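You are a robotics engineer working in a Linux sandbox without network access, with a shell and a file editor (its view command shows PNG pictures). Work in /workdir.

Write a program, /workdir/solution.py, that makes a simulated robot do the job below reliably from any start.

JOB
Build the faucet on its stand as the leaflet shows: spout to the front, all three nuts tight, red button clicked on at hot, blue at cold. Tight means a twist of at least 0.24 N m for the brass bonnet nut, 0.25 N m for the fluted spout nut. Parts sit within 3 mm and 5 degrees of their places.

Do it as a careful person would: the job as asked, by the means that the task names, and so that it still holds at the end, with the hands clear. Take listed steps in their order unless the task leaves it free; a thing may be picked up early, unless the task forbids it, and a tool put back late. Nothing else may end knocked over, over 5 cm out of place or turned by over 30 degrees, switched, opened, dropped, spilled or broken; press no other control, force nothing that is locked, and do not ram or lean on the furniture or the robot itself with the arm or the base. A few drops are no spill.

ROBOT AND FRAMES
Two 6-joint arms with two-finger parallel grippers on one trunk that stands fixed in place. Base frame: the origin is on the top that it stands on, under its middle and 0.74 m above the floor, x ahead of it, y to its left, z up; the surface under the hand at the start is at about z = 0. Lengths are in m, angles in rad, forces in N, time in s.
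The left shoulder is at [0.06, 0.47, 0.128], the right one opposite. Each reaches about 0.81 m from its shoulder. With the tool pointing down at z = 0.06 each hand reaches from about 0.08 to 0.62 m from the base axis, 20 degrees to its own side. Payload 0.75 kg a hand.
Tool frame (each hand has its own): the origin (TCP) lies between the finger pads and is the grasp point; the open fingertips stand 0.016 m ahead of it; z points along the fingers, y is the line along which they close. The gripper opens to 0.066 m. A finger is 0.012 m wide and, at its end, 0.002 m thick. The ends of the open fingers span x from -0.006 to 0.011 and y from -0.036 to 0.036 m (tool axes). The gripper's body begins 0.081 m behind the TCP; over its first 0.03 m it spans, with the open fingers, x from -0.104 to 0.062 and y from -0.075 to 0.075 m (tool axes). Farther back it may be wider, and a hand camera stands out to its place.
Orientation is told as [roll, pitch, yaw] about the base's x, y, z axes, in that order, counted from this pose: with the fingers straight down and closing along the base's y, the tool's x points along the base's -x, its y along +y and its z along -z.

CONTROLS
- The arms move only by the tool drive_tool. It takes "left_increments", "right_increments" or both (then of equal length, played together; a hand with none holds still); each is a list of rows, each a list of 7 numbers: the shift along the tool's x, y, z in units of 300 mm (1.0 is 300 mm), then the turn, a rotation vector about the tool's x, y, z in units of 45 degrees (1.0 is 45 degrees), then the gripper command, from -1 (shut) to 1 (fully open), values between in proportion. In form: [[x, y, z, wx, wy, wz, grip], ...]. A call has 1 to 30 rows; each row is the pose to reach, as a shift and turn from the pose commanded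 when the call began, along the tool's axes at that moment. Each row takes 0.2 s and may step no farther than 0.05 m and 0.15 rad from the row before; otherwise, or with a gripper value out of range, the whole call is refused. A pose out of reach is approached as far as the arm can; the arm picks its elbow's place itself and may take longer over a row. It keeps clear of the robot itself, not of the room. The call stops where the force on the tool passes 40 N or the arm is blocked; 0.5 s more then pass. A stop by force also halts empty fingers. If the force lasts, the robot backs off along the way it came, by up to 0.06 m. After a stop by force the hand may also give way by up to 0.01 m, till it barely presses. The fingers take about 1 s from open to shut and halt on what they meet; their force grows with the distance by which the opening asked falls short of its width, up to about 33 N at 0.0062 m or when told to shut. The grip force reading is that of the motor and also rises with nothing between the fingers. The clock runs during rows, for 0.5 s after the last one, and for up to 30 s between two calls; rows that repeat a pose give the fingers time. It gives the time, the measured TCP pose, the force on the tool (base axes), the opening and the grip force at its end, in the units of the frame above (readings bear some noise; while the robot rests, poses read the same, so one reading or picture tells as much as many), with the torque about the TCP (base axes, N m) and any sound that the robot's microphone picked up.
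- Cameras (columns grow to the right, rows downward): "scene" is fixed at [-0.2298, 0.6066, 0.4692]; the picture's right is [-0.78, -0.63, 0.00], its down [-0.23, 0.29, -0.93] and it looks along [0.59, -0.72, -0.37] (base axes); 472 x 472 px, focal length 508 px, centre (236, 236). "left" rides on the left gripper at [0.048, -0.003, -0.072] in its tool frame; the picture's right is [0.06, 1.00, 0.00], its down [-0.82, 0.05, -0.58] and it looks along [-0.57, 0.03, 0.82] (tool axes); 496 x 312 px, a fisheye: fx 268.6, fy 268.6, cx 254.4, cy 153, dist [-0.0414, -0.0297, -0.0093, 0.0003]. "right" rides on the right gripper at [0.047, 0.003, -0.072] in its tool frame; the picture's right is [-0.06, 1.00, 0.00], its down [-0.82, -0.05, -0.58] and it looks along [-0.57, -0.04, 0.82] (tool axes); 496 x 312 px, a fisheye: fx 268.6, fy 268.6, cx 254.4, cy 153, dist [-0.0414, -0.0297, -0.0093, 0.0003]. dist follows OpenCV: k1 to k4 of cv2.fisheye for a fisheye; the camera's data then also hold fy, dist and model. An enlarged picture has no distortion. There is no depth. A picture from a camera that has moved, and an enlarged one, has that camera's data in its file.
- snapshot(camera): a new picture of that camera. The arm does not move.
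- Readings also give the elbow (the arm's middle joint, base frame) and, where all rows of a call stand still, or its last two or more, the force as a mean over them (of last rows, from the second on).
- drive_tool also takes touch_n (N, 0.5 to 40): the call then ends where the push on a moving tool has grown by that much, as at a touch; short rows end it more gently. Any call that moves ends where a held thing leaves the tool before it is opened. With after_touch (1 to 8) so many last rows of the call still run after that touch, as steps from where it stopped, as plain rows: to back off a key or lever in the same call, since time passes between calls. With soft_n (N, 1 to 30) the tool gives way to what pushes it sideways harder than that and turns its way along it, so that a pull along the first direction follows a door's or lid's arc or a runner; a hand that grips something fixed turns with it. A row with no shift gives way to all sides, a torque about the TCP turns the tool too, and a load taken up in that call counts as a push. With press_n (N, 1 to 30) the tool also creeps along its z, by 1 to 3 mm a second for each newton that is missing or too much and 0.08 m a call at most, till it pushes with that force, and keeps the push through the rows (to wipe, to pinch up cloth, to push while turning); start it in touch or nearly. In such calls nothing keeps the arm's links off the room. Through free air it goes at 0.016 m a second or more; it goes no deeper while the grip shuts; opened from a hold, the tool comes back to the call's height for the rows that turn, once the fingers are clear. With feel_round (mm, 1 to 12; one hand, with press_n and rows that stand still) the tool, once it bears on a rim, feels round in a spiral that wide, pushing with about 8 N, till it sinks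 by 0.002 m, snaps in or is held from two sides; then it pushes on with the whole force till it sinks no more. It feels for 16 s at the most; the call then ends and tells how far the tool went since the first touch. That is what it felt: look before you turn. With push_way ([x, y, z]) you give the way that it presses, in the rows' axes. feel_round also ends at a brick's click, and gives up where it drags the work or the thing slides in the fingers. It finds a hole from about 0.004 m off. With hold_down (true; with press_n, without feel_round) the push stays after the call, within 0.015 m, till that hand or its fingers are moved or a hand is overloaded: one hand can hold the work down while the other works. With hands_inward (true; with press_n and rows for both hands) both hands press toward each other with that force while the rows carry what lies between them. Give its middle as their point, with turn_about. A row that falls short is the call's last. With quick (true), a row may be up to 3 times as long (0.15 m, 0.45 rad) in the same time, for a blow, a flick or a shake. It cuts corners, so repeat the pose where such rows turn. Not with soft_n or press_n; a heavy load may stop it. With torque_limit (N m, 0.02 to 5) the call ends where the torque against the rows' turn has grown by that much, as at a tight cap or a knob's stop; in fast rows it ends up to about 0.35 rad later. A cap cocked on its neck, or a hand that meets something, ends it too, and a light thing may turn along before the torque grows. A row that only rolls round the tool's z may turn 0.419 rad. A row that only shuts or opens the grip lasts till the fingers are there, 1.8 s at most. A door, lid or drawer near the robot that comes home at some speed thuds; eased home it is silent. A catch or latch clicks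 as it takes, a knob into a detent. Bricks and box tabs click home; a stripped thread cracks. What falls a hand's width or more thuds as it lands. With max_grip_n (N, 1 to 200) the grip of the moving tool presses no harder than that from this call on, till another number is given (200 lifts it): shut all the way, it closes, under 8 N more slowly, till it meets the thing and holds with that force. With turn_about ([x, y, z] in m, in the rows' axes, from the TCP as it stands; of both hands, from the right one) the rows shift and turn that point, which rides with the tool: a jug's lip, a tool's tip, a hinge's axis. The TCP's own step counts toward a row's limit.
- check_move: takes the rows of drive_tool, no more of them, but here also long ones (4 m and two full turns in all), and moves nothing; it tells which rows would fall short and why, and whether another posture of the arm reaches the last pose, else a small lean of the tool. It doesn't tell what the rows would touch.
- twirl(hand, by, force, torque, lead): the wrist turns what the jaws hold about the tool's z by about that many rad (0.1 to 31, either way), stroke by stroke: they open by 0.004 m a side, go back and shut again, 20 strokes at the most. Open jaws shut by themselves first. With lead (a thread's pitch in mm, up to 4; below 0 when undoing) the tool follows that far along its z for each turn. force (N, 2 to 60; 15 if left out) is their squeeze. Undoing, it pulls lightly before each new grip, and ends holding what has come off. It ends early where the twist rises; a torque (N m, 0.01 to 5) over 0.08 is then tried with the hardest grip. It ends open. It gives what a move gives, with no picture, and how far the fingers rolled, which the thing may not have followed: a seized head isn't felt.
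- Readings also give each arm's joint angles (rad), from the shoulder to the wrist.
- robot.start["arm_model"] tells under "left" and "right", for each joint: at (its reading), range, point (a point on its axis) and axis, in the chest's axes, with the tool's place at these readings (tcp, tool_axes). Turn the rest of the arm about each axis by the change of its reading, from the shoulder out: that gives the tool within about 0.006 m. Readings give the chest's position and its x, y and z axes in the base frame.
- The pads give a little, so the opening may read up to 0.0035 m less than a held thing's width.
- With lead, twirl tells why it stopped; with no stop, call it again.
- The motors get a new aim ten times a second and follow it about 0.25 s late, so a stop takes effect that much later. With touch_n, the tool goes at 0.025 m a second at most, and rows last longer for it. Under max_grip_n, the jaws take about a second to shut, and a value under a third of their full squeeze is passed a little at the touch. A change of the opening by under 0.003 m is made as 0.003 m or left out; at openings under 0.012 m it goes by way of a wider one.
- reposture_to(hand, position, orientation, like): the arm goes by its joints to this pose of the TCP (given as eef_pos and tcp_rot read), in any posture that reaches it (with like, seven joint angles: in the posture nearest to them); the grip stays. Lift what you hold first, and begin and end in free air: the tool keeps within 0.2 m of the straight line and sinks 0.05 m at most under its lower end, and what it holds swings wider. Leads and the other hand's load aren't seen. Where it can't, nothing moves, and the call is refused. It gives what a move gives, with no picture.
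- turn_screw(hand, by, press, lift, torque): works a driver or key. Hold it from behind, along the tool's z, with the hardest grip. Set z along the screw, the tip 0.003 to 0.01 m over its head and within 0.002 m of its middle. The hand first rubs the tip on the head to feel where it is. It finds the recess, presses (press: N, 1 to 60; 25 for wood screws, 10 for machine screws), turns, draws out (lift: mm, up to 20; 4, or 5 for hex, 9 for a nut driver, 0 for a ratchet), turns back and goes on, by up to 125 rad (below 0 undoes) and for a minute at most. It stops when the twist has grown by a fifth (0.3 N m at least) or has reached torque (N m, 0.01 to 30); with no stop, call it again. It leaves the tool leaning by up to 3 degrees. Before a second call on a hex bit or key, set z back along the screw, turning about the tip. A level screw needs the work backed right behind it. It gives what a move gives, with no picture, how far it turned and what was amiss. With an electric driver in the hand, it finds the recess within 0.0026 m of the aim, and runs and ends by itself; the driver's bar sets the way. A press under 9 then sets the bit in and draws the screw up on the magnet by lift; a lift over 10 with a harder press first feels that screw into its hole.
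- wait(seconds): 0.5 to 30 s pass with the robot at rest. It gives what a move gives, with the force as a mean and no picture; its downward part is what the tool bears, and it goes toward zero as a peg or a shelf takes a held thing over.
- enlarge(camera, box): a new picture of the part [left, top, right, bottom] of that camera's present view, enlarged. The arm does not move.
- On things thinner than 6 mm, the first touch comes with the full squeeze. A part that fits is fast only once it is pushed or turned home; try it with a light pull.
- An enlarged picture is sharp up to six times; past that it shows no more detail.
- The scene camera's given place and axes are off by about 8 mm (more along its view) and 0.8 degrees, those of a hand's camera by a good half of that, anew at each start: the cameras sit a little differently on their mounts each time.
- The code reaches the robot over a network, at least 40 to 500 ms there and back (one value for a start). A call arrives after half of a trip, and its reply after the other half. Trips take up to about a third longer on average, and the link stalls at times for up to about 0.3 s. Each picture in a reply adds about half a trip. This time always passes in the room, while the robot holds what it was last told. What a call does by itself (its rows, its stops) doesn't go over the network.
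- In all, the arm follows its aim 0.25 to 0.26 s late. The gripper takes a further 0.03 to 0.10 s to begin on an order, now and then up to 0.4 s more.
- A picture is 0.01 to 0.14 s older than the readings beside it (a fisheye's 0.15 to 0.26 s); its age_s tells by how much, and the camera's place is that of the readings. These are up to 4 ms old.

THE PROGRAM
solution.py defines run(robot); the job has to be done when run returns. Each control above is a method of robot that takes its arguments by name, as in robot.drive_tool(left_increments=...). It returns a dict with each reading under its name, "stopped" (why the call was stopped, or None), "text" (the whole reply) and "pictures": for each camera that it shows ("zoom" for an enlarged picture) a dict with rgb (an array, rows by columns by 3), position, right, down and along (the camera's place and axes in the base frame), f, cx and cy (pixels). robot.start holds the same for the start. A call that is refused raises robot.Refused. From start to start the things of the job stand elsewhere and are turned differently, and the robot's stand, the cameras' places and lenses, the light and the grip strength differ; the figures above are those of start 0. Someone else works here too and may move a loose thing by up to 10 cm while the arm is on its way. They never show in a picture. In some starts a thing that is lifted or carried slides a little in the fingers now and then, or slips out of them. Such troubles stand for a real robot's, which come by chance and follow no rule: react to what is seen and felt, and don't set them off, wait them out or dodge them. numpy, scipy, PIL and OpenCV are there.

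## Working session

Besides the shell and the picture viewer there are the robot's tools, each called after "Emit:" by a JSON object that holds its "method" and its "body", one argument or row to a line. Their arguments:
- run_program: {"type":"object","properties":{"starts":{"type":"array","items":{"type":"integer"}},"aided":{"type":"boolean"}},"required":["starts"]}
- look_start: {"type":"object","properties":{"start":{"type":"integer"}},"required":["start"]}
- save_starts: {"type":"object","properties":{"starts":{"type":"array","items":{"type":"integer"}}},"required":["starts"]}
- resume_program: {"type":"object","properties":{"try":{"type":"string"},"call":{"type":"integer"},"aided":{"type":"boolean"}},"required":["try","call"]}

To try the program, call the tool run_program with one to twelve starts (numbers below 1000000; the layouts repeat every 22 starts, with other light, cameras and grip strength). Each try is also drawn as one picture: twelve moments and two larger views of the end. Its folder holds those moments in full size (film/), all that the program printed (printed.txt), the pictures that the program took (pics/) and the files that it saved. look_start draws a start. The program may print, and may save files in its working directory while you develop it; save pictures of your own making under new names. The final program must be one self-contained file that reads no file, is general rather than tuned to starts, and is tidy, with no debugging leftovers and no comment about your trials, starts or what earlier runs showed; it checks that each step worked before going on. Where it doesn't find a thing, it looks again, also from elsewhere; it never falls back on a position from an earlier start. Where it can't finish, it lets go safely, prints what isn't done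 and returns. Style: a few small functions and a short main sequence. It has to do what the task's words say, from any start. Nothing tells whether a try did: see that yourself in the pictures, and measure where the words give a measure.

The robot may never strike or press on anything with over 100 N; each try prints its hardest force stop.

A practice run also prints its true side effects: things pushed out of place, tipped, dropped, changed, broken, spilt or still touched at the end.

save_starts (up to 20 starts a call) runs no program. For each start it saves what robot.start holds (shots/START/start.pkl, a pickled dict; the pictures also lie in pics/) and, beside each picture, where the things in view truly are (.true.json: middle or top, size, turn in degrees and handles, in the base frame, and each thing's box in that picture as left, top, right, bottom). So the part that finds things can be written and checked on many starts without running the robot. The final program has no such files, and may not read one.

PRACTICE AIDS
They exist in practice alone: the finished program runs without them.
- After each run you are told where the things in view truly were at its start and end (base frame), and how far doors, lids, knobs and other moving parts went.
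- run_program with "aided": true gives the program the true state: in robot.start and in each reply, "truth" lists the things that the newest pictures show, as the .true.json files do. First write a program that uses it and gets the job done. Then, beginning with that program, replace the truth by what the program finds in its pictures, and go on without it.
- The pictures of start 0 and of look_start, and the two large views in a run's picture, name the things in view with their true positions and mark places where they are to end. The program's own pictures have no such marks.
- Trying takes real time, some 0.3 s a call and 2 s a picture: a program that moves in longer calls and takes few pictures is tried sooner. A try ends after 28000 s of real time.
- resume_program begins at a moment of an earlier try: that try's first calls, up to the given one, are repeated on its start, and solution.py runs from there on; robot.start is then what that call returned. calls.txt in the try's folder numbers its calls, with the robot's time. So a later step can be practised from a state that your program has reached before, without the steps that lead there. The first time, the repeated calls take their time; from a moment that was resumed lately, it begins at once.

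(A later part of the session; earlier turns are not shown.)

Emit:
{"method": "run_program", "body": {
  "starts": [138,139,140,141,142,143,144,145,146,147,148,149]
}}

```text
start 138: the program ran to its end; ended at 2108 s after 1304 calls; force stops 0; side effects: none; picture: runs/074_start138/film.png
truly, at the start (base frame, m): chrome deck plate middle [0.409, -0.08, 0.019], turned -90.0 degrees; valve cartridge middle [0.246, 0.115, 0.047], turned -90.0 degrees; fiber gasket middle [0.246, 0.172, 0.022], turned -90.0 degrees; chrome dome middle [0.316, 0.128, 0.031], turned -90.0 degrees; cross handle middle [0.329, 0.218, 0.022], turned -90.0 degrees; spout seal ring middle [0.44, -0.325, 0.022], turned -90.0 degrees; valve cartridge middle [0.246, -0.275, 0.047], turned -90.0 degrees; fiber gasket middle [0.246, -0.332, 0.022], turned -90.0 degrees; chrome dome middle [0.316, -0.288, 0.031], turned -90.0 degrees; cross handle middle [0.347, -0.41, 0.022], turned -90.0 degrees; spout seal ring middle [0.44, -0.395, 0.022], turned -90.0 degrees; swing spout middle [0.439, 0.169, 0.045], turned -180.0 degrees; spray diverter middle [0.384, -0.33, 0.03], turned -90.0 degrees; brass bonnet nut middle [0.252, 0.235, 0.023], turned -90.0 degrees; red index button middle [0.391, 0.202, 0.019], turned 41.0 degrees; brass bonnet nut middle [0.252, -0.395, 0.023], turned -90.0 degrees
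truly, at the end (base frame, m): chrome deck plate middle [0.289, -0.083, 0.049], turned -90.0 degrees; valve cartridge middle [0.29, 0.02, 0.087], turned -90.0 degrees; fiber gasket middle [0.29, 0.02, 0.079], turned -90.0 degrees; chrome dome middle [0.29, 0.019, 0.075], turned -90.0 degrees; cross handle middle [0.29, 0.019, 0.104], turned 179.0 degrees; spout seal ring middle [0.289, -0.082, 0.058], turned -33.0 degrees; valve cartridge middle [0.289, -0.183, 0.087], turned -91.0 degrees; fiber gasket middle [0.289, -0.183, 0.079], turned -30.0 degrees; chrome dome middle [0.29, -0.182, 0.075], turned -75.0 degrees; cross handle middle [0.289, -0.182, 0.104], turned 0.0 degrees; spout seal ring middle [0.29, -0.082, 0.104], turned -74.0 degrees; swing spout middle [0.213, -0.082, 0.096], turned -91.0 degrees; spray diverter middle [0.29, -0.082, 0.11], turned -60.0 degrees; brass bonnet nut middle [0.29, 0.02, 0.074], turned -168.0 degrees; red index button middle [0.29, 0.02, 0.121], turned 26.0 degrees; brass bonnet nut middle [0.289, -0.183, 0.074], turned -48.0 degrees
The faucet is built.

start 139: the program ran to its end; ended at 2308 s after 1307 calls; force stops 2, the hardest at 42 N; side effects: none; picture: runs/074_start139/film.png
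truly, at the start (base frame, m): chrome deck plate middle [0.509, -0.08, 0.019], turned -90.0 degrees; valve cartridge middle [0.484, 0.09, 0.047], turned -52.0 degrees; fiber gasket middle [0.346, 0.172, 0.022], turned -90.0 degrees; chrome dome middle [0.416, 0.128, 0.031], turned -90.0 degrees; cross handle middle [0.428, 0.307, 0.01], turned 134.0 degrees; spout seal ring middle [0.54, -0.325, 0.022], turned -90.0 degrees; valve cartridge middle [0.373, -0.277, 0.047], turned -64.0 degrees; fiber gasket middle [0.346, -0.332, 0.022], turned -90.0 degrees; chrome dome middle [0.434, -0.295, 0.031], turned -87.0 degrees; cross handle middle [0.455, -0.395, 0.022], turned 127.0 degrees; spout seal ring middle [0.54, -0.395, 0.022], turned -90.0 degrees; swing spout middle [0.539, 0.169, 0.045], turned -180.0 degrees; spray diverter middle [0.582, -0.397, 0.018], turned 16.0 degrees; brass bonnet nut middle [0.371, 0.221, 0.023], turned -134.0 degrees; red index button middle [0.482, 0.185, 0.019], turned -90.0 degrees; brass bonnet nut middle [0.352, -0.395, 0.023], turned -90.0 degrees
truly, at the end (base frame, m): chrome deck plate middle [0.388, -0.081, 0.049], turned -90.0 degrees; valve cartridge middle [0.388, 0.021, 0.087], turned -71.0 degrees; fiber gasket middle [0.388, 0.022, 0.079], turned -83.0 degrees; chrome dome middle [0.39, 0.021, 0.075], turned -150.0 degrees; cross handle middle [0.389, 0.021, 0.104], turned 89.0 degrees; spout seal ring middle [0.387, -0.08, 0.058], turned -50.0 degrees; valve cartridge middle [0.388, -0.181, 0.087], turned -51.0 degrees; fiber gasket middle [0.388, -0.181, 0.079], turned -46.0 degrees; chrome dome middle [0.387, -0.181, 0.075], turned -42.0 degrees; cross handle middle [0.388, -0.181, 0.104], turned 180.0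 degrees; spout seal ring middle [0.389, -0.081, 0.104], turned -58.0 degrees; swing spout middle [0.312, -0.08, 0.096], turned -91.0 degrees; spray diverter middle [0.388, -0.08, 0.11], turned 30.0 degrees; brass bonnet nut middle [0.388, 0.022, 0.074], turned 129.0 degrees; red index button middle [0.388, 0.022, 0.121], turned -75.0 degrees; brass bonnet nut middle [0.388, -0.182, 0.074], turned -49.0 degrees
The faucet is built.

start 140: the program ran to its end; ended at 2083 s after 1340 calls; force stops 1, the hardest at 40 N; side effects: none; picture: runs/074_start140/film.png
truly, at the start (base frame, m): chrome deck plate middle [0.409, -0.08, 0.019], turned -90.0 degrees; valve cartridge middle [0.246, 0.115, 0.047], turned -90.0 degrees; fiber gasket middle [0.246, 0.172, 0.022], turned -90.0 degrees; chrome dome middle [0.316, 0.128, 0.031], turned -90.0 degrees; cross handle middle [0.329, 0.218, 0.022], turned -90.0 degrees; spout seal ring middle [0.44, -0.325, 0.022], turned -90.0 degrees; valve cartridge middle [0.246, -0.275, 0.047], turned -90.0 degrees; fiber gasket middle [0.246, -0.332, 0.022], turned -90.0 degrees; chrome dome middle [0.316, -0.288, 0.031], turned -90.0 degrees; cross handle middle [0.36, -0.419, 0.022], turned 83.0 degrees; spout seal ring middle [0.44, -0.395, 0.022], turned -90.0 degrees; swing spout middle [0.439, 0.169, 0.045], turned -180.0 degrees; spray diverter middle [0.332, -0.344, 0.03], turned -135.0 degrees; brass bonnet nut middle [0.252, 0.235, 0.023], turned -90.0 degrees; red index button middle [0.382, 0.185, 0.019], turned -90.0 degrees; brass bonnet nut middle [0.252, -0.395, 0.023], turned -90.0 degrees
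truly, at the end (base frame, m): chrome deck plate middle [0.289, -0.08, 0.049], turned -90.0 degrees; valve cartridge middle [0.289, 0.022, 0.087], turned -91.0 degrees; fiber gasket middle [0.289, 0.021, 0.079], turned -86.0 degrees; chrome dome middle [0.29, 0.022, 0.075], turned -120.0 degrees; cross handle middle [0.289, 0.022, 0.104], turned -89.0 degrees; spout seal ring middle [0.288, -0.08, 0.058], turned -33.0 degrees; valve cartridge middle [0.288, -0.181, 0.087], turned -91.0 degrees; fiber gasket middle [0.288, -0.18, 0.079], turned -47.0 degrees; chrome dome middle [0.289, -0.181, 0.075], turned -15.0 degrees; cross handle middle [0.287, -0.181, 0.104], turned 88.0 degrees; spout seal ring middle [0.289, -0.08, 0.104], turned -46.0 degrees; swing spout middle [0.212, -0.08, 0.096], turned -90.0 degrees; spray diverter middle [0.288, -0.079, 0.11], turned -106.0 degrees; brass bonnet nut middle [0.289, 0.022, 0.074], turned -154.0 degrees; red index button middle [0.289, 0.022, 0.121], turned -105.0 degrees; brass bonnet nut middle [0.288, -0.181, 0.074], turned -49.0 degrees
the seal ring is not in the fingers; trying again
The faucet is built.

start 141: the program ran to its end; ended at 2145 s after 1366 calls; force stops 2, the hardest at 40 N; side effects: none; picture: runs/074_start141/film.png
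truly, at the start (base frame, m): chrome deck plate middle [0.509, -0.08, 0.019], turned -90.0 degrees; valve cartridge middle [0.346, 0.115, 0.047], turned -90.0 degrees; fiber gasket middle [0.346, 0.172, 0.022], turned -90.0 degrees; chrome dome middle [0.416, 0.128, 0.031], turned -90.0 degrees; cross handle middle [0.429, 0.218, 0.022], turned -90.0 degrees; spout seal ring middle [0.54, -0.325, 0.022], turned -90.0 degrees; valve cartridge middle [0.346, -0.275, 0.047], turned -90.0 degrees; fiber gasket middle [0.346, -0.332, 0.022], turned -90.0 degrees; chrome dome middle [0.416, -0.288, 0.031], turned -90.0 degrees; cross handle middle [0.444, -0.387, 0.022], turned -170.0 degrees; spout seal ring middle [0.54, -0.395, 0.022], turned -90.0 degrees; swing spout middle [0.539, 0.169, 0.045], turned -180.0 degrees; spray diverter middle [0.484, -0.33, 0.03], turned -90.0 degrees; brass bonnet nut middle [0.352, 0.235, 0.023], turned -90.0 degrees; red index button middle [0.482, 0.185, 0.019], turned -90.0 degrees; brass bonnet nut middle [0.352, -0.395, 0.023], turned -90.0 degrees
truly, at the end (base frame, m): chrome deck plate middle [0.387, -0.078, 0.049], turned -90.0 degrees; valve cartridge middle [0.388, 0.022, 0.087], turned -106.0 degrees; fiber gasket middle [0.388, 0.022, 0.079], turned -128.0 degrees; chrome dome middle [0.389, 0.022, 0.075], turned -150.0 degrees; cross handle middle [0.389, 0.022, 0.104], turned -179.0 degrees; valve cartridge middle [0.388, -0.18, 0.087], turned -75.0 degrees; fiber gasket middle [0.388, -0.181, 0.079], turned -46.0 degrees; chrome dome middle [0.388, -0.181, 0.075], turned -18.0 degrees; cross handle middle [0.387, -0.181, 0.104], turned -90.0 degrees; spout seal ring middle [0.389, -0.08, 0.104], turned -60.0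 degrees; swing spout middle [0.312, -0.08, 0.096], turned -90.0 degrees; brass bonnet nut middle [0.388, 0.022, 0.074], turned 168.0 degrees; red index button middle [0.388, 0.022, 0.121], turned -120.0 degrees; brass bonnet nut middle [0.388, -0.181, 0.074], turned -47.0 degrees; blue index button middle [0.388, -0.181, 0.121], turned 179.0 degrees; fluted spout nut middle [0.388, -0.079, 0.12], turned -67.0 degrees
the dome is not where it was; trying again
The faucet is built.

start 142: the program ran to its end; ended at 2242 s after 1289 calls; force stops 0; side effects: none; picture: runs/074_start142/film.png
truly, at the start (base frame, m): chrome deck plate middle [0.409, -0.08, 0.019], turned -90.0 degrees; valve cartridge middle [0.246, 0.115, 0.047], turned -90.0 degrees; fiber gasket middle [0.246, 0.172, 0.022], turned -90.0 degrees; chrome dome middle [0.316, 0.128, 0.031], turned -90.0 degrees; cross handle middle [0.186, 0.198, 0.012], turned 100.0 degrees; spout seal ring middle [0.44, -0.325, 0.022], turned -90.0 degrees; valve cartridge middle [0.246, -0.275, 0.047], turned -90.0 degrees; fiber gasket middle [0.246, -0.332, 0.022], turned -90.0 degrees; chrome dome middle [0.316, -0.288, 0.031], turned -90.0 degrees; cross handle middle [0.358, -0.392, 0.022], turned -67.0 degrees; spout seal ring middle [0.44, -0.395, 0.022], turned -90.0 degrees; swing spout middle [0.439, 0.169, 0.045], turned -180.0 degrees; spray diverter middle [0.483, -0.423, 0.018], turned -177.0 degrees; brass bonnet nut middle [0.252, 0.235, 0.023], turned -90.0 degrees; red index button middle [0.382, 0.185, 0.019], turned -90.0 degrees; brass bonnet nut middle [0.252, -0.395, 0.023], turned -90.0 degrees
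truly, at the end (base frame, m): chrome deck plate middle [0.289, -0.078, 0.049], turned -90.0 degrees; valve cartridge middle [0.289, 0.022, 0.087], turned -90.0 degrees; fiber gasket middle [0.289, 0.022, 0.079], turned -85.0 degrees; chrome dome middle [0.289, 0.022, 0.075], turned -105.0 degrees; cross handle middle [0.288, 0.023, 0.104], turned 91.0 degrees; spout seal ring middle [0.289, -0.08, 0.058], turned -34.0 degrees; valve cartridge middle [0.288, -0.181, 0.087], turned -90.0 degrees; fiber gasket middle [0.289, -0.18, 0.079], turned -46.0 degrees; chrome dome middle [0.288, -0.181, 0.075], turned 15.0 degrees; cross handle middle [0.288, -0.181, 0.104], turned 0.0 degrees; spout seal ring middle [0.289, -0.08, 0.104], turned -44.0 degrees; swing spout middle [0.213, -0.08, 0.096], turned -90.0 degrees; spray diverter middle [0.289, -0.079, 0.11], turned -86.0 degrees; brass bonnet nut middle [0.289, 0.022, 0.074], turned -171.0 degrees; red index button middle [0.289, 0.022, 0.121], turned -89.0 degrees; brass bonnet nut middle [0.288, -0.181, 0.074], turned -50.0 degrees
The faucet is built.

start 143: the program ran to its end; ended at 2059 s after 1292 calls; force stops 1, the hardest at 40 N; side effects: none; picture: runs/074_start143/film.png
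truly, at the start (base frame, m): chrome deck plate middle [0.509, -0.08, 0.019], turned -90.0 degrees; valve cartridge middle [0.346, 0.115, 0.047], turned -90.0 degrees; fiber gasket middle [0.346, 0.172, 0.022], turned -90.0 degrees; chrome dome middle [0.416, 0.128, 0.031], turned -90.0 degrees; cross handle middle [0.421, 0.285, 0.012], turned 178.0 degrees; spout seal ring middle [0.54, -0.325, 0.022], turned -90.0 degrees; valve cartridge middle [0.346, -0.275, 0.047], turned -90.0 degrees; fiber gasket middle [0.346, -0.332, 0.022], turned -90.0 degrees; chrome dome middle [0.416, -0.288, 0.031], turned -90.0 degrees; cross handle middle [0.468, -0.409, 0.022], turned 107.0 degrees; spout seal ring middle [0.54, -0.395, 0.022], turned -90.0 degrees; swing spout middle [0.539, 0.169, 0.045], turned -180.0 degrees; spray diverter middle [0.428, -0.343, 0.03], turned -82.0 degrees; brass bonnet nut middle [0.352, 0.235, 0.023], turned -90.0 degrees; red index button middle [0.482, 0.185, 0.019], turned -90.0 degrees; brass bonnet nut middle [0.352, -0.395, 0.023], turned -90.0 degrees
truly, at the end (base frame, m): chrome deck plate middle [0.389, -0.08, 0.049], turned -90.0 degrees; valve cartridge middle [0.388, 0.021, 0.087], turned -105.0 degrees; fiber gasket middle [0.389, 0.021, 0.079], turned -105.0 degrees; chrome dome middle [0.389, 0.02, 0.075], turned -150.0 degrees; cross handle middle [0.388, 0.02, 0.104], turned 179.0 degrees; spout seal ring middle [0.388, -0.082, 0.058], turned -66.0 degrees; valve cartridge middle [0.388, -0.182, 0.087], turned -75.0 degrees; fiber gasket middle [0.388, -0.183, 0.079], turned -45.0 degrees; chrome dome middle [0.389, -0.183, 0.075], turned 15.0 degrees; cross handle middle [0.388, -0.182, 0.104], turned 180.0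 degrees; spout seal ring middle [0.389, -0.082, 0.104], turned -60.0 degrees; swing spout middle [0.312, -0.082, 0.096], turned -90.0 degrees; spray diverter middle [0.388, -0.081, 0.11], turned -84.0 degrees; brass bonnet nut middle [0.388, 0.021, 0.074], turned -154.0 degrees; red index button middle [0.388, 0.021, 0.121], turned -120.0 degrees; brass bonnet nut middle [0.388, -0.183, 0.074], turned -47.0 degrees
The faucet is built.

start 144: the program ran to its end; ended at 2050 s after 1307 calls; force stops 1, the hardest at 40 N; side effects: none; picture: runs/074_start144/film.png
truly, at the start (base frame, m): chrome deck plate middle [0.409, -0.08, 0.019], turned -90.0 degrees; valve cartridge middle [0.246, 0.115, 0.047], turned -90.0 degrees; fiber gasket middle [0.246, 0.172, 0.022], turned -90.0 degrees; chrome dome middle [0.316, 0.128, 0.031], turned -90.0 degrees; cross handle middle [0.329, 0.218, 0.022], turned -90.0 degrees; spout seal ring middle [0.44, -0.325, 0.022], turned -90.0 degrees; valve cartridge middle [0.246, -0.275, 0.047], turned -90.0 degrees; fiber gasket middle [0.246, -0.332, 0.022], turned -90.0 degrees; chrome dome middle [0.316, -0.288, 0.031], turned -90.0 degrees; cross handle middle [0.362, -0.401, 0.022], turned -113.0 degrees; spout seal ring middle [0.44, -0.395, 0.022], turned -90.0 degrees; swing spout middle [0.439, 0.169, 0.045], turned -180.0 degrees; spray diverter middle [0.472, -0.443, 0.018], turned 170.0 degrees; brass bonnet nut middle [0.252, 0.235, 0.023], turned -90.0 degrees; red index button middle [0.382, 0.185, 0.019], turned -90.0 degrees; brass bonnet nut middle [0.252, -0.395, 0.023], turned -90.0 degrees
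truly, at the end (base frame, m): chrome deck plate middle [0.29, -0.079, 0.049], turned -90.0 degrees; valve cartridge middle [0.289, 0.022, 0.087], turned -90.0 degrees; fiber gasket middle [0.289, 0.022, 0.079], turned -85.0 degrees; chrome dome middle [0.29, 0.023, 0.075], turned -105.0 degrees; cross handle middle [0.289, 0.022, 0.104], turned -180.0 degrees; spout seal ring middle [0.289, -0.079, 0.058], turned -35.0 degrees; valve cartridge middle [0.289, -0.181, 0.087], turned -91.0 degrees; chrome dome middle [0.289, -0.18, 0.075], turned 15.0 degrees; cross handle middle [0.289, -0.181, 0.104], turned -90.0 degrees; spout seal ring middle [0.289, -0.08, 0.104], turned -75.0 degrees; swing spout middle [0.213, -0.08, 0.096], turned -90.0 degrees; spray diverter middle [0.289, -0.079, 0.11], turned -43.0 degrees; brass bonnet nut middle [0.289, 0.022, 0.074], turned -162.0 degrees; red index button middle [0.289, 0.022, 0.121], turned -90.0 degrees; blue index button middle [0.288, -0.181, 0.121], turned 163.0 degrees; fluted spout nut middle [0.289, -0.079, 0.12], turned -70.0 degrees
the seal ring is not in the fingers; trying again
The faucet is built.

start 145: the program ran to its end; ended at 2374 s after 1430 calls; force stops 2, the hardest at 40 N; side effects: none; picture: runs/074_start145/film.png
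truly, at the start (base frame, m): chrome deck plate middle [0.409, -0.08, 0.019], turned -90.0 degrees; valve cartridge middle [0.246, 0.115, 0.047], turned -90.0 degrees; fiber gasket middle [0.246, 0.172, 0.022], turned -90.0 degrees; chrome dome middle [0.316, 0.128, 0.031], turned -90.0 degrees; cross handle middle [0.189, 0.169, 0.012], turned 94.0 degrees; spout seal ring middle [0.44, -0.325, 0.022], turned -90.0 degrees; valve cartridge middle [0.246, -0.275, 0.047], turned -90.0 degrees; fiber gasket middle [0.246, -0.332, 0.022], turned -90.0 degrees; chrome dome middle [0.316, -0.288, 0.031], turned -90.0 degrees; cross handle middle [0.329, -0.378, 0.022], turned -90.0 degrees; spout seal ring middle [0.44, -0.395, 0.022], turned -90.0 degrees; swing spout middle [0.439, 0.169, 0.045], turned -180.0 degrees; spray diverter middle [0.423, -0.356, 0.018], turned -124.0 degrees; brass bonnet nut middle [0.234, 0.242, 0.023], turned 38.0 degrees; red index button middle [0.382, 0.185, 0.019], turned -90.0 degrees; brass bonnet nut middle [0.252, -0.395, 0.023], turned -90.0 degrees
truly, at the end (base frame, m): chrome deck plate middle [0.29, -0.08, 0.049], turned -90.0 degrees; valve cartridge middle [0.289, 0.022, 0.087], turned -90.0 degrees; fiber gasket middle [0.289, 0.022, 0.079], turned -127.0 degrees; chrome dome middle [0.29, 0.021, 0.075], turned -164.0 degrees; cross handle middle [0.289, 0.022, 0.104], turned 0.0 degrees; spout seal ring middle [0.29, -0.08, 0.058], turned -36.0 degrees; valve cartridge middle [0.289, -0.181, 0.087], turned -90.0 degrees; fiber gasket middle [0.289, -0.181, 0.079], turned -46.0 degrees; chrome dome middle [0.29, -0.181, 0.075], turned -75.0 degrees; cross handle middle [0.29, -0.181, 0.104], turned 1.0 degrees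; spout seal ring middle [0.289, -0.08, 0.104], turned -73.0 degrees; swing spout middle [0.213, -0.081, 0.096], turned -90.0 degrees; spray diverter middle [0.289, -0.08, 0.11], turned -50.0 degrees; brass bonnet nut middle [0.289, 0.022, 0.074], turned -33.0 degrees; red index button middle [0.289, 0.022, 0.121], turned -89.0 degrees; blue index button middle [0.289, -0.181, 0.121], turned 91.0 degrees
the diverter cannot be reached; trying again
the diverter cannot be reached; trying again
the diverter cannot be reached; trying again
the handle cannot be reached; trying again
The faucet is built.

start 146: the program ran to its end; ended at 1935 s after 1245 calls; force stops 2, the hardest at 40 N; side effects: none; picture: runs/074_start146/film.png
truly, at the start (base frame, m): chrome deck plate middle [0.509, -0.08, 0.019], turned -90.0 degrees; valve cartridge middle [0.346, 0.115, 0.047], turned -90.0 degrees; fiber gasket middle [0.346, 0.172, 0.022], turned -90.0 degrees; chrome dome middle [0.416, 0.128, 0.031], turned -90.0 degrees; cross handle middle [0.417, 0.306, 0.01], turned 106.0 degrees; spout seal ring middle [0.54, -0.325, 0.022], turned -90.0 degrees; valve cartridge middle [0.346, -0.275, 0.047], turned -90.0 degrees; fiber gasket middle [0.346, -0.332, 0.022], turned -90.0 degrees; chrome dome middle [0.416, -0.288, 0.031], turned -90.0 degrees; cross handle middle [0.429, -0.378, 0.022], turned -90.0 degrees; spout seal ring middle [0.54, -0.395, 0.022], turned -90.0 degrees; swing spout middle [0.539, 0.169, 0.045], turned -180.0 degrees; spray diverter middle [0.473, -0.445, 0.018], turned 13.0 degrees; brass bonnet nut middle [0.352, 0.235, 0.023], turned -90.0 degrees; red index button middle [0.482, 0.185, 0.019], turned -90.0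 degrees; brass bonnet nut middle [0.352, -0.395, 0.023], turned -90.0 degrees
truly, at the end (base frame, m): chrome deck plate middle [0.388, -0.08, 0.049], turned -90.0 degrees; valve cartridge middle [0.388, 0.021, 0.087], turned -105.0 degrees; fiber gasket middle [0.389, 0.021, 0.079], turned -106.0 degrees; chrome dome middle [0.388, 0.021, 0.075], turned -105.0 degrees; cross handle middle [0.388, 0.021, 0.104], turned 89.0 degrees; spout seal ring middle [0.388, -0.08, 0.058], turned -42.0 degrees; valve cartridge middle [0.388, -0.181, 0.087], turned -76.0 degrees; fiber gasket middle [0.388, -0.181, 0.079], turned -46.0 degrees; chrome dome middle [0.388, -0.181, 0.075], turned 15.0 degrees; cross handle middle [0.388, -0.18, 0.104], turned 0.0 degrees; spout seal ring middle [0.389, -0.08, 0.104], turned -58.0 degrees; swing spout middle [0.312, -0.08, 0.096], turned -91.0 degrees; spray diverter middle [0.388, -0.08, 0.11], turned 150.0 degrees; brass bonnet nut middle [0.388, 0.022, 0.074], turned -109.0 degrees; red index button middle [0.388, 0.022, 0.121], turned -121.0 degrees; brass bonnet nut middle [0.388, -0.181, 0.074], turned -49.0 degrees
The faucet is built.

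start 147: the program ran to its end; ended at 2285 s after 1260 calls; force stops 1, the hardest at 42 N; side effects: none; picture: runs/074_start147/film.png
truly, at the start (base frame, m): chrome deck plate middle [0.409, -0.08, 0.019], turned -90.0 degrees; valve cartridge middle [0.246, 0.115, 0.047], turned -90.0 degrees; fiber gasket middle [0.246, 0.172, 0.022], turned -90.0 degrees; chrome dome middle [0.316, 0.128, 0.031], turned -90.0 degrees; cross handle middle [0.188, 0.171, 0.012], turned 1.0 degrees; spout seal ring middle [0.44, -0.325, 0.022], turned -90.0 degrees; valve cartridge middle [0.246, -0.275, 0.047], turned -90.0 degrees; fiber gasket middle [0.246, -0.332, 0.022], turned -90.0 degrees; chrome dome middle [0.328, -0.275, 0.031], turned -72.0 degrees; cross handle middle [0.329, -0.378, 0.022], turned -90.0 degrees; spout seal ring middle [0.44, -0.395, 0.022], turned -90.0 degrees; swing spout middle [0.439, 0.169, 0.045], turned -180.0 degrees; spray diverter middle [0.483, -0.42, 0.018], turned -102.0 degrees; brass bonnet nut middle [0.252, 0.235, 0.023], turned -90.0 degrees; red index button middle [0.367, 0.17, 0.019], turned -162.0 degrees; brass bonnet nut middle [0.235, -0.391, 0.023], turned 30.0 degrees
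truly, at the end (base frame, m): chrome deck plate middle [0.289, -0.079, 0.049], turned -90.0 degrees; valve cartridge middle [0.289, 0.022, 0.087], turned -91.0 degrees; fiber gasket middle [0.289, 0.022, 0.079], turned -140.0 degrees; chrome dome middle [0.289, 0.022, 0.075], turned -150.0 degrees; cross handle middle [0.288, 0.022, 0.104], turned 1.0 degrees; spout seal ring middle [0.289, -0.079, 0.058], turned -35.0 degrees; valve cartridge middle [0.289, -0.181, 0.087], turned -90.0 degrees; fiber gasket middle [0.288, -0.18, 0.079], turned -46.0 degrees; chrome dome middle [0.288, -0.181, 0.075], turned 32.0 degrees; cross handle middle [0.288, -0.18, 0.104], turned -1.0 degrees; spout seal ring middle [0.289, -0.08, 0.104], turned -41.0 degrees; swing spout middle [0.212, -0.081, 0.096], turned -90.0 degrees; spray diverter middle [0.289, -0.079, 0.11], turned -15.0 degrees; brass bonnet nut middle [0.289, 0.022, 0.074], turned -154.0 degrees; red index button middle [0.289, 0.022, 0.121], turned 140.0 degrees; blue index button middle [0.288, -0.181, 0.121], turned 135.0 degrees
The faucet is built.

start 148: the program ran to its end; ended at 2057 s after 1283 calls; force stops 2, the hardest at 40 N; side effects: none; picture: runs/074_start148/film.png
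truly, at the start (base frame, m): chrome deck plate middle [0.509, -0.08, 0.019], turned -90.0 degrees; valve cartridge middle [0.346, 0.115, 0.047], turned -90.0 degrees; fiber gasket middle [0.346, 0.172, 0.022], turned -90.0 degrees; chrome dome middle [0.416, 0.128, 0.031], turned -90.0 degrees; cross handle middle [0.429, 0.218, 0.022], turned -90.0 degrees; spout seal ring middle [0.54, -0.325, 0.022], turned -90.0 degrees; valve cartridge middle [0.346, -0.275, 0.047], turned -90.0 degrees; fiber gasket middle [0.346, -0.332, 0.022], turned -90.0 degrees; chrome dome middle [0.416, -0.288, 0.031], turned -90.0 degrees; cross handle middle [0.46, -0.399, 0.022], turned 74.0 degrees; spout seal ring middle [0.54, -0.395, 0.022], turned -90.0 degrees; swing spout middle [0.539, 0.169, 0.045], turned -180.0 degrees; spray diverter middle [0.484, -0.33, 0.03], turned -90.0 degrees; brass bonnet nut middle [0.352, 0.235, 0.023], turned -90.0 degrees; red index button middle [0.482, 0.185, 0.019], turned -90.0 degrees; brass bonnet nut middle [0.352, -0.395, 0.023], turned -90.0 degrees
truly, at the end (base frame, m): chrome deck plate middle [0.389, -0.081, 0.049], turned -90.0 degrees; valve cartridge middle [0.389, 0.022, 0.087], turned -105.0 degrees; fiber gasket middle [0.389, 0.021, 0.079], turned -106.0 degrees; chrome dome middle [0.389, 0.021, 0.075], turned -105.0 degrees; cross handle middle [0.389, 0.021, 0.104], turned -91.0 degrees; spout seal ring middle [0.388, -0.08, 0.058], turned -50.0 degrees; valve cartridge middle [0.389, -0.181, 0.087], turned -74.0 degrees; fiber gasket middle [0.389, -0.18, 0.079], turned -46.0 degrees; chrome dome middle [0.388, -0.18, 0.075], turned 0.0 degrees; cross handle middle [0.388, -0.181, 0.104], turned 180.0 degrees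; spout seal ring middle [0.389, -0.08, 0.104], turned -59.0 degrees; swing spout middle [0.312, -0.081, 0.096], turned -90.0 degrees; brass bonnet nut middle [0.388, 0.022, 0.074], turned -167.0 degrees; red index button middle [0.388, 0.022, 0.121], turned -121.0 degrees; brass bonnet nut middle [0.388, -0.181, 0.074], turned -107.0 degrees; blue index button middle [0.388, -0.181, 0.121], turned 64.0 degrees
the bonnet nut is not where it was; trying again
The faucet is built.

start 149: the program ran to its end; ended at 2251 s after 1265 calls; force stops 2, the hardest at 40 N; side effects: none; picture: runs/074_start149/film.png
truly, at the start (base frame, m): chrome deck plate middle [0.409, -0.08, 0.019], turned -90.0 degrees; valve cartridge middle [0.246, 0.115, 0.047], turned -90.0 degrees; fiber gasket middle [0.246, 0.172, 0.022], turned -90.0 degrees; chrome dome middle [0.316, 0.128, 0.031], turned -90.0 degrees; cross handle middle [0.171, 0.206, 0.01], turned -68.0 degrees; spout seal ring middle [0.44, -0.325, 0.022], turned -90.0 degrees; valve cartridge middle [0.246, -0.275, 0.047], turned -90.0 degrees; fiber gasket middle [0.246, -0.332, 0.022], turned -90.0 degrees; chrome dome middle [0.316, -0.288, 0.031], turned -90.0 degrees; cross handle middle [0.329, -0.378, 0.022], turned -90.0 degrees; spout seal ring middle [0.44, -0.395, 0.022], turned -90.0 degrees; swing spout middle [0.439, 0.169, 0.045], turned -180.0 degrees; spray diverter middle [0.384, -0.33, 0.03], turned -90.0 degrees; brass bonnet nut middle [0.252, 0.235, 0.023], turned -90.0 degrees; red index button middle [0.382, 0.185, 0.019], turned -90.0 degrees; brass bonnet nut middle [0.252, -0.395, 0.023], turned -90.0 degrees
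truly, at the end (base frame, m): chrome deck plate middle [0.288, -0.078, 0.049], turned -90.0 degrees; valve cartridge middle [0.289, 0.022, 0.087], turned -75.0 degrees; fiber gasket middle [0.289, 0.021, 0.079], turned -91.0 degrees; chrome dome middle [0.289, 0.021, 0.075], turned -105.0 degrees; cross handle middle [0.288, 0.022, 0.104], turned -90.0 degrees; spout seal ring middle [0.289, -0.08, 0.058], turned -35.0 degrees; chrome dome middle [0.288, -0.18, 0.075], turned -75.0 degrees; cross handle middle [0.288, -0.181, 0.104], turned 0.0 degrees; spout seal ring middle [0.289, -0.08, 0.104], turned -75.0 degrees; swing spout middle [0.212, -0.08, 0.096], turned -90.0 degrees; spray diverter middle [0.288, -0.08, 0.11], turned -60.0 degrees; brass bonnet nut middle [0.289, 0.022, 0.074], turned -168.0 degrees; red index button middle [0.289, 0.022, 0.121], turned -120.0 degrees; blue index button middle [0.288, -0.181, 0.121], turned 138.0 degrees; fluted spout nut middle [0.288, -0.08, 0.12], turned 83.0 degrees; orange crew t-shirt middle [0.391, -0.562, 0.046], its own corners (two of the hem, then the upper outer ends) [[0.434, -0.463, 0.002], [0.415, -0.495, 0.002], [0.351, -0.465, 0.031], [0.365, -0.466, 0.004]], the middle of its top edge [0.37, -0.62, 0.079], 12% lying open
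The faucet is built.
```

```bash
cd /workdir; cmp solution.py final_v2.py && cmp solution.py runs/074_start149/solution.py && echo "solution.py is the file that was tried"; ls runs/074_start138/film; python3 - <<'EOF'
from PIL import Image, ImageDraw
import glob
W = Image.new('RGB', (4*420, 3*340))
for i, s in enumerate(range(138, 150)):
    f = sorted(glob.glob(f'runs/074_start{s}/film/*.png'))
    f = [x for x in f if Image.open(x).size == (472, 472)][-1]
    m = Image.open(f).convert('RGB').crop((130, 170, 400, 390)).resize((420, 340), Image.LANCZOS)
    ImageDraw.Draw(m).text((4, 4), f'{s} {f.split("/")[-1]}', fill=(255, 255, 0))
    W.paste(m, (420*(i % 4), 340*(i // 4)))
W.save('v/end.png')
EOF
```

```text
solution.py is the file that was tried
00_0s.png
01_68s.png
02_123s.png
03_219s.png
04_337s.png
05_514s.png
06_708s.png
07_920s.png
08_1136s.png
09_1401s.png
10_1730s.png
11_2108s.pngTraceback (most recent call last):
  File "<stdin>", line 6, in <module>
IndexError: list index out of range
```

View /workdir/v/end.png

```text
The path /workdir/v/end.png does not exist. Please provide a valid path.
```

```bash
cd /workdir; python3 - <<'EOF'
from PIL import Image, ImageDraw
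W = Image.new('RGB', (4*400, 3*400))
for i, s in enumerate(range(138, 150)):
    import glob
    f = sorted(glob.glob(f'runs/074_start{s}/film/*.png'))[-1]
    m = Image.open(f).convert('RGB'); w, h = m.size
    if i == 0: print(m.size)
    x0 = (w - h) // 2
    m = m.crop((x0 + int(.2*h), int(.3*h), x0 + int(.8*h), int(.9*h))).resize((400, 400), Image.LANCZOS)
    ImageDraw.Draw(m).text((4, 4), f'{s} {f.split("/")[-1]}', fill=(255, 255, 0))
    W.paste(m, (400*(i % 4), 400*(i // 4)))
W.save('v/end.png')
EOF
```

```text
(640, 400)
```

View /workdir/v/end.png

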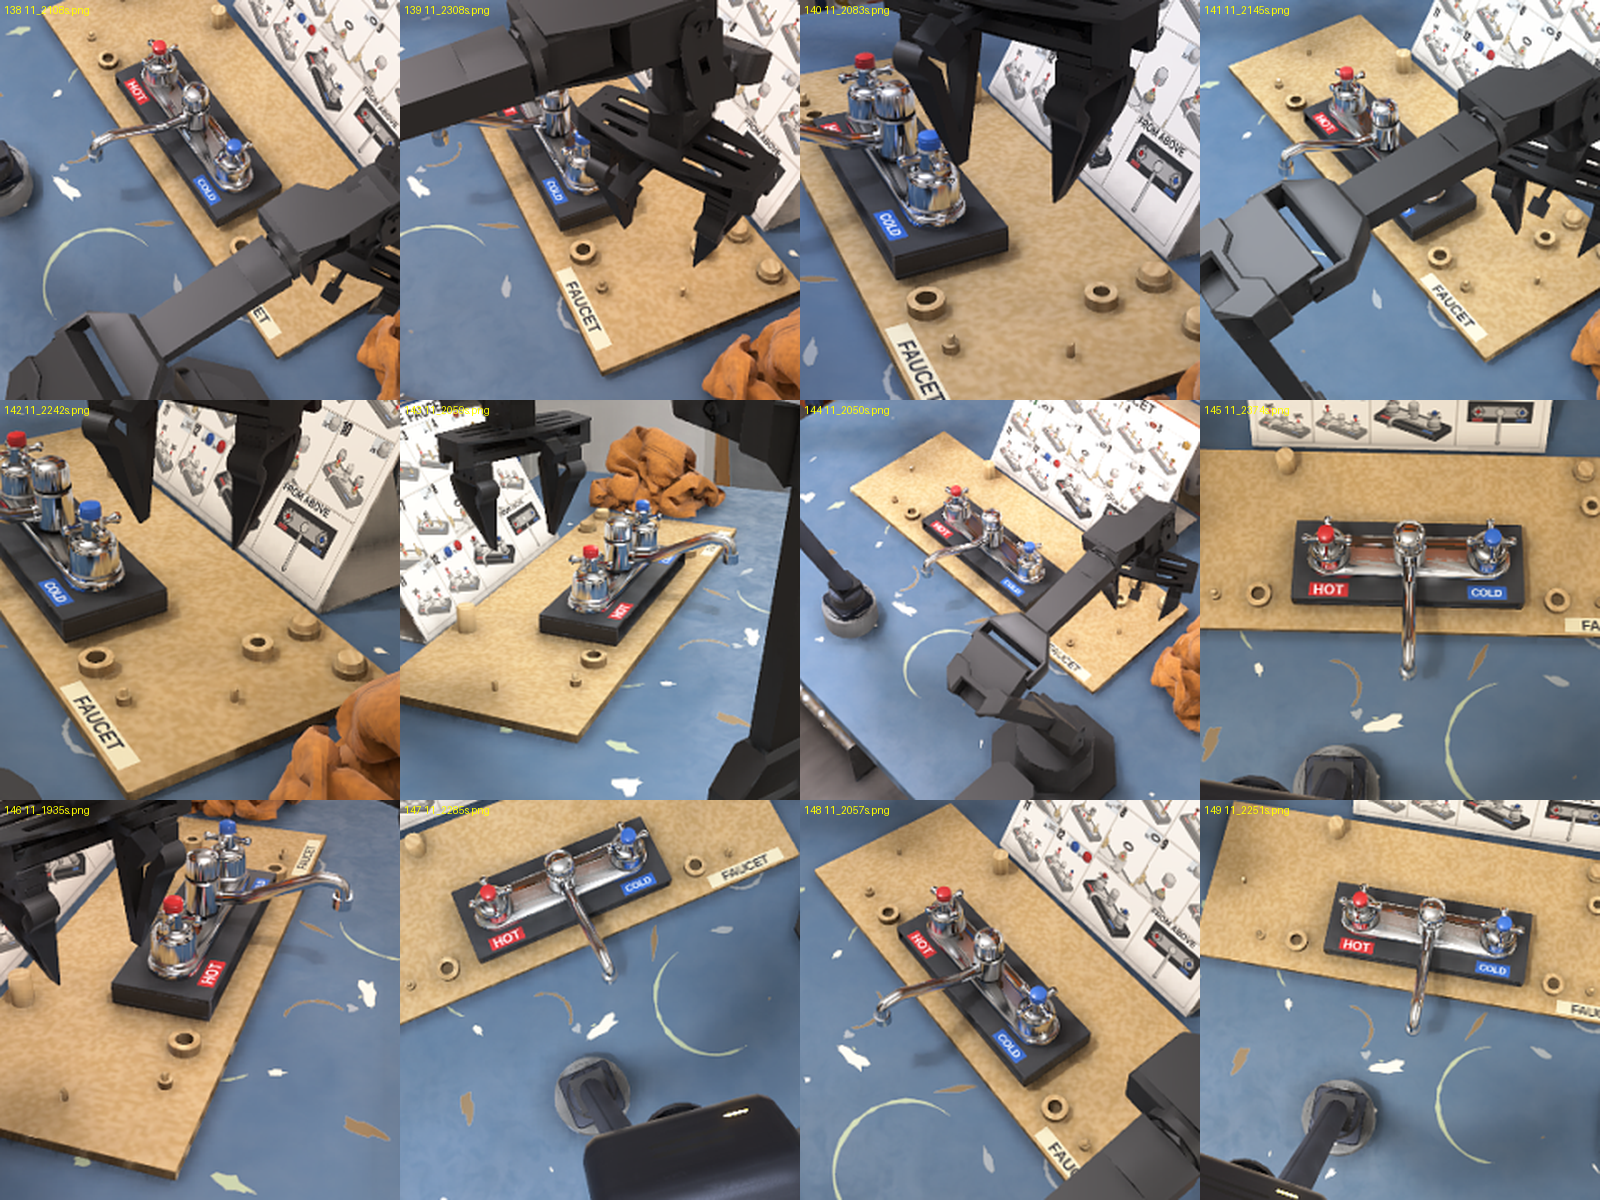

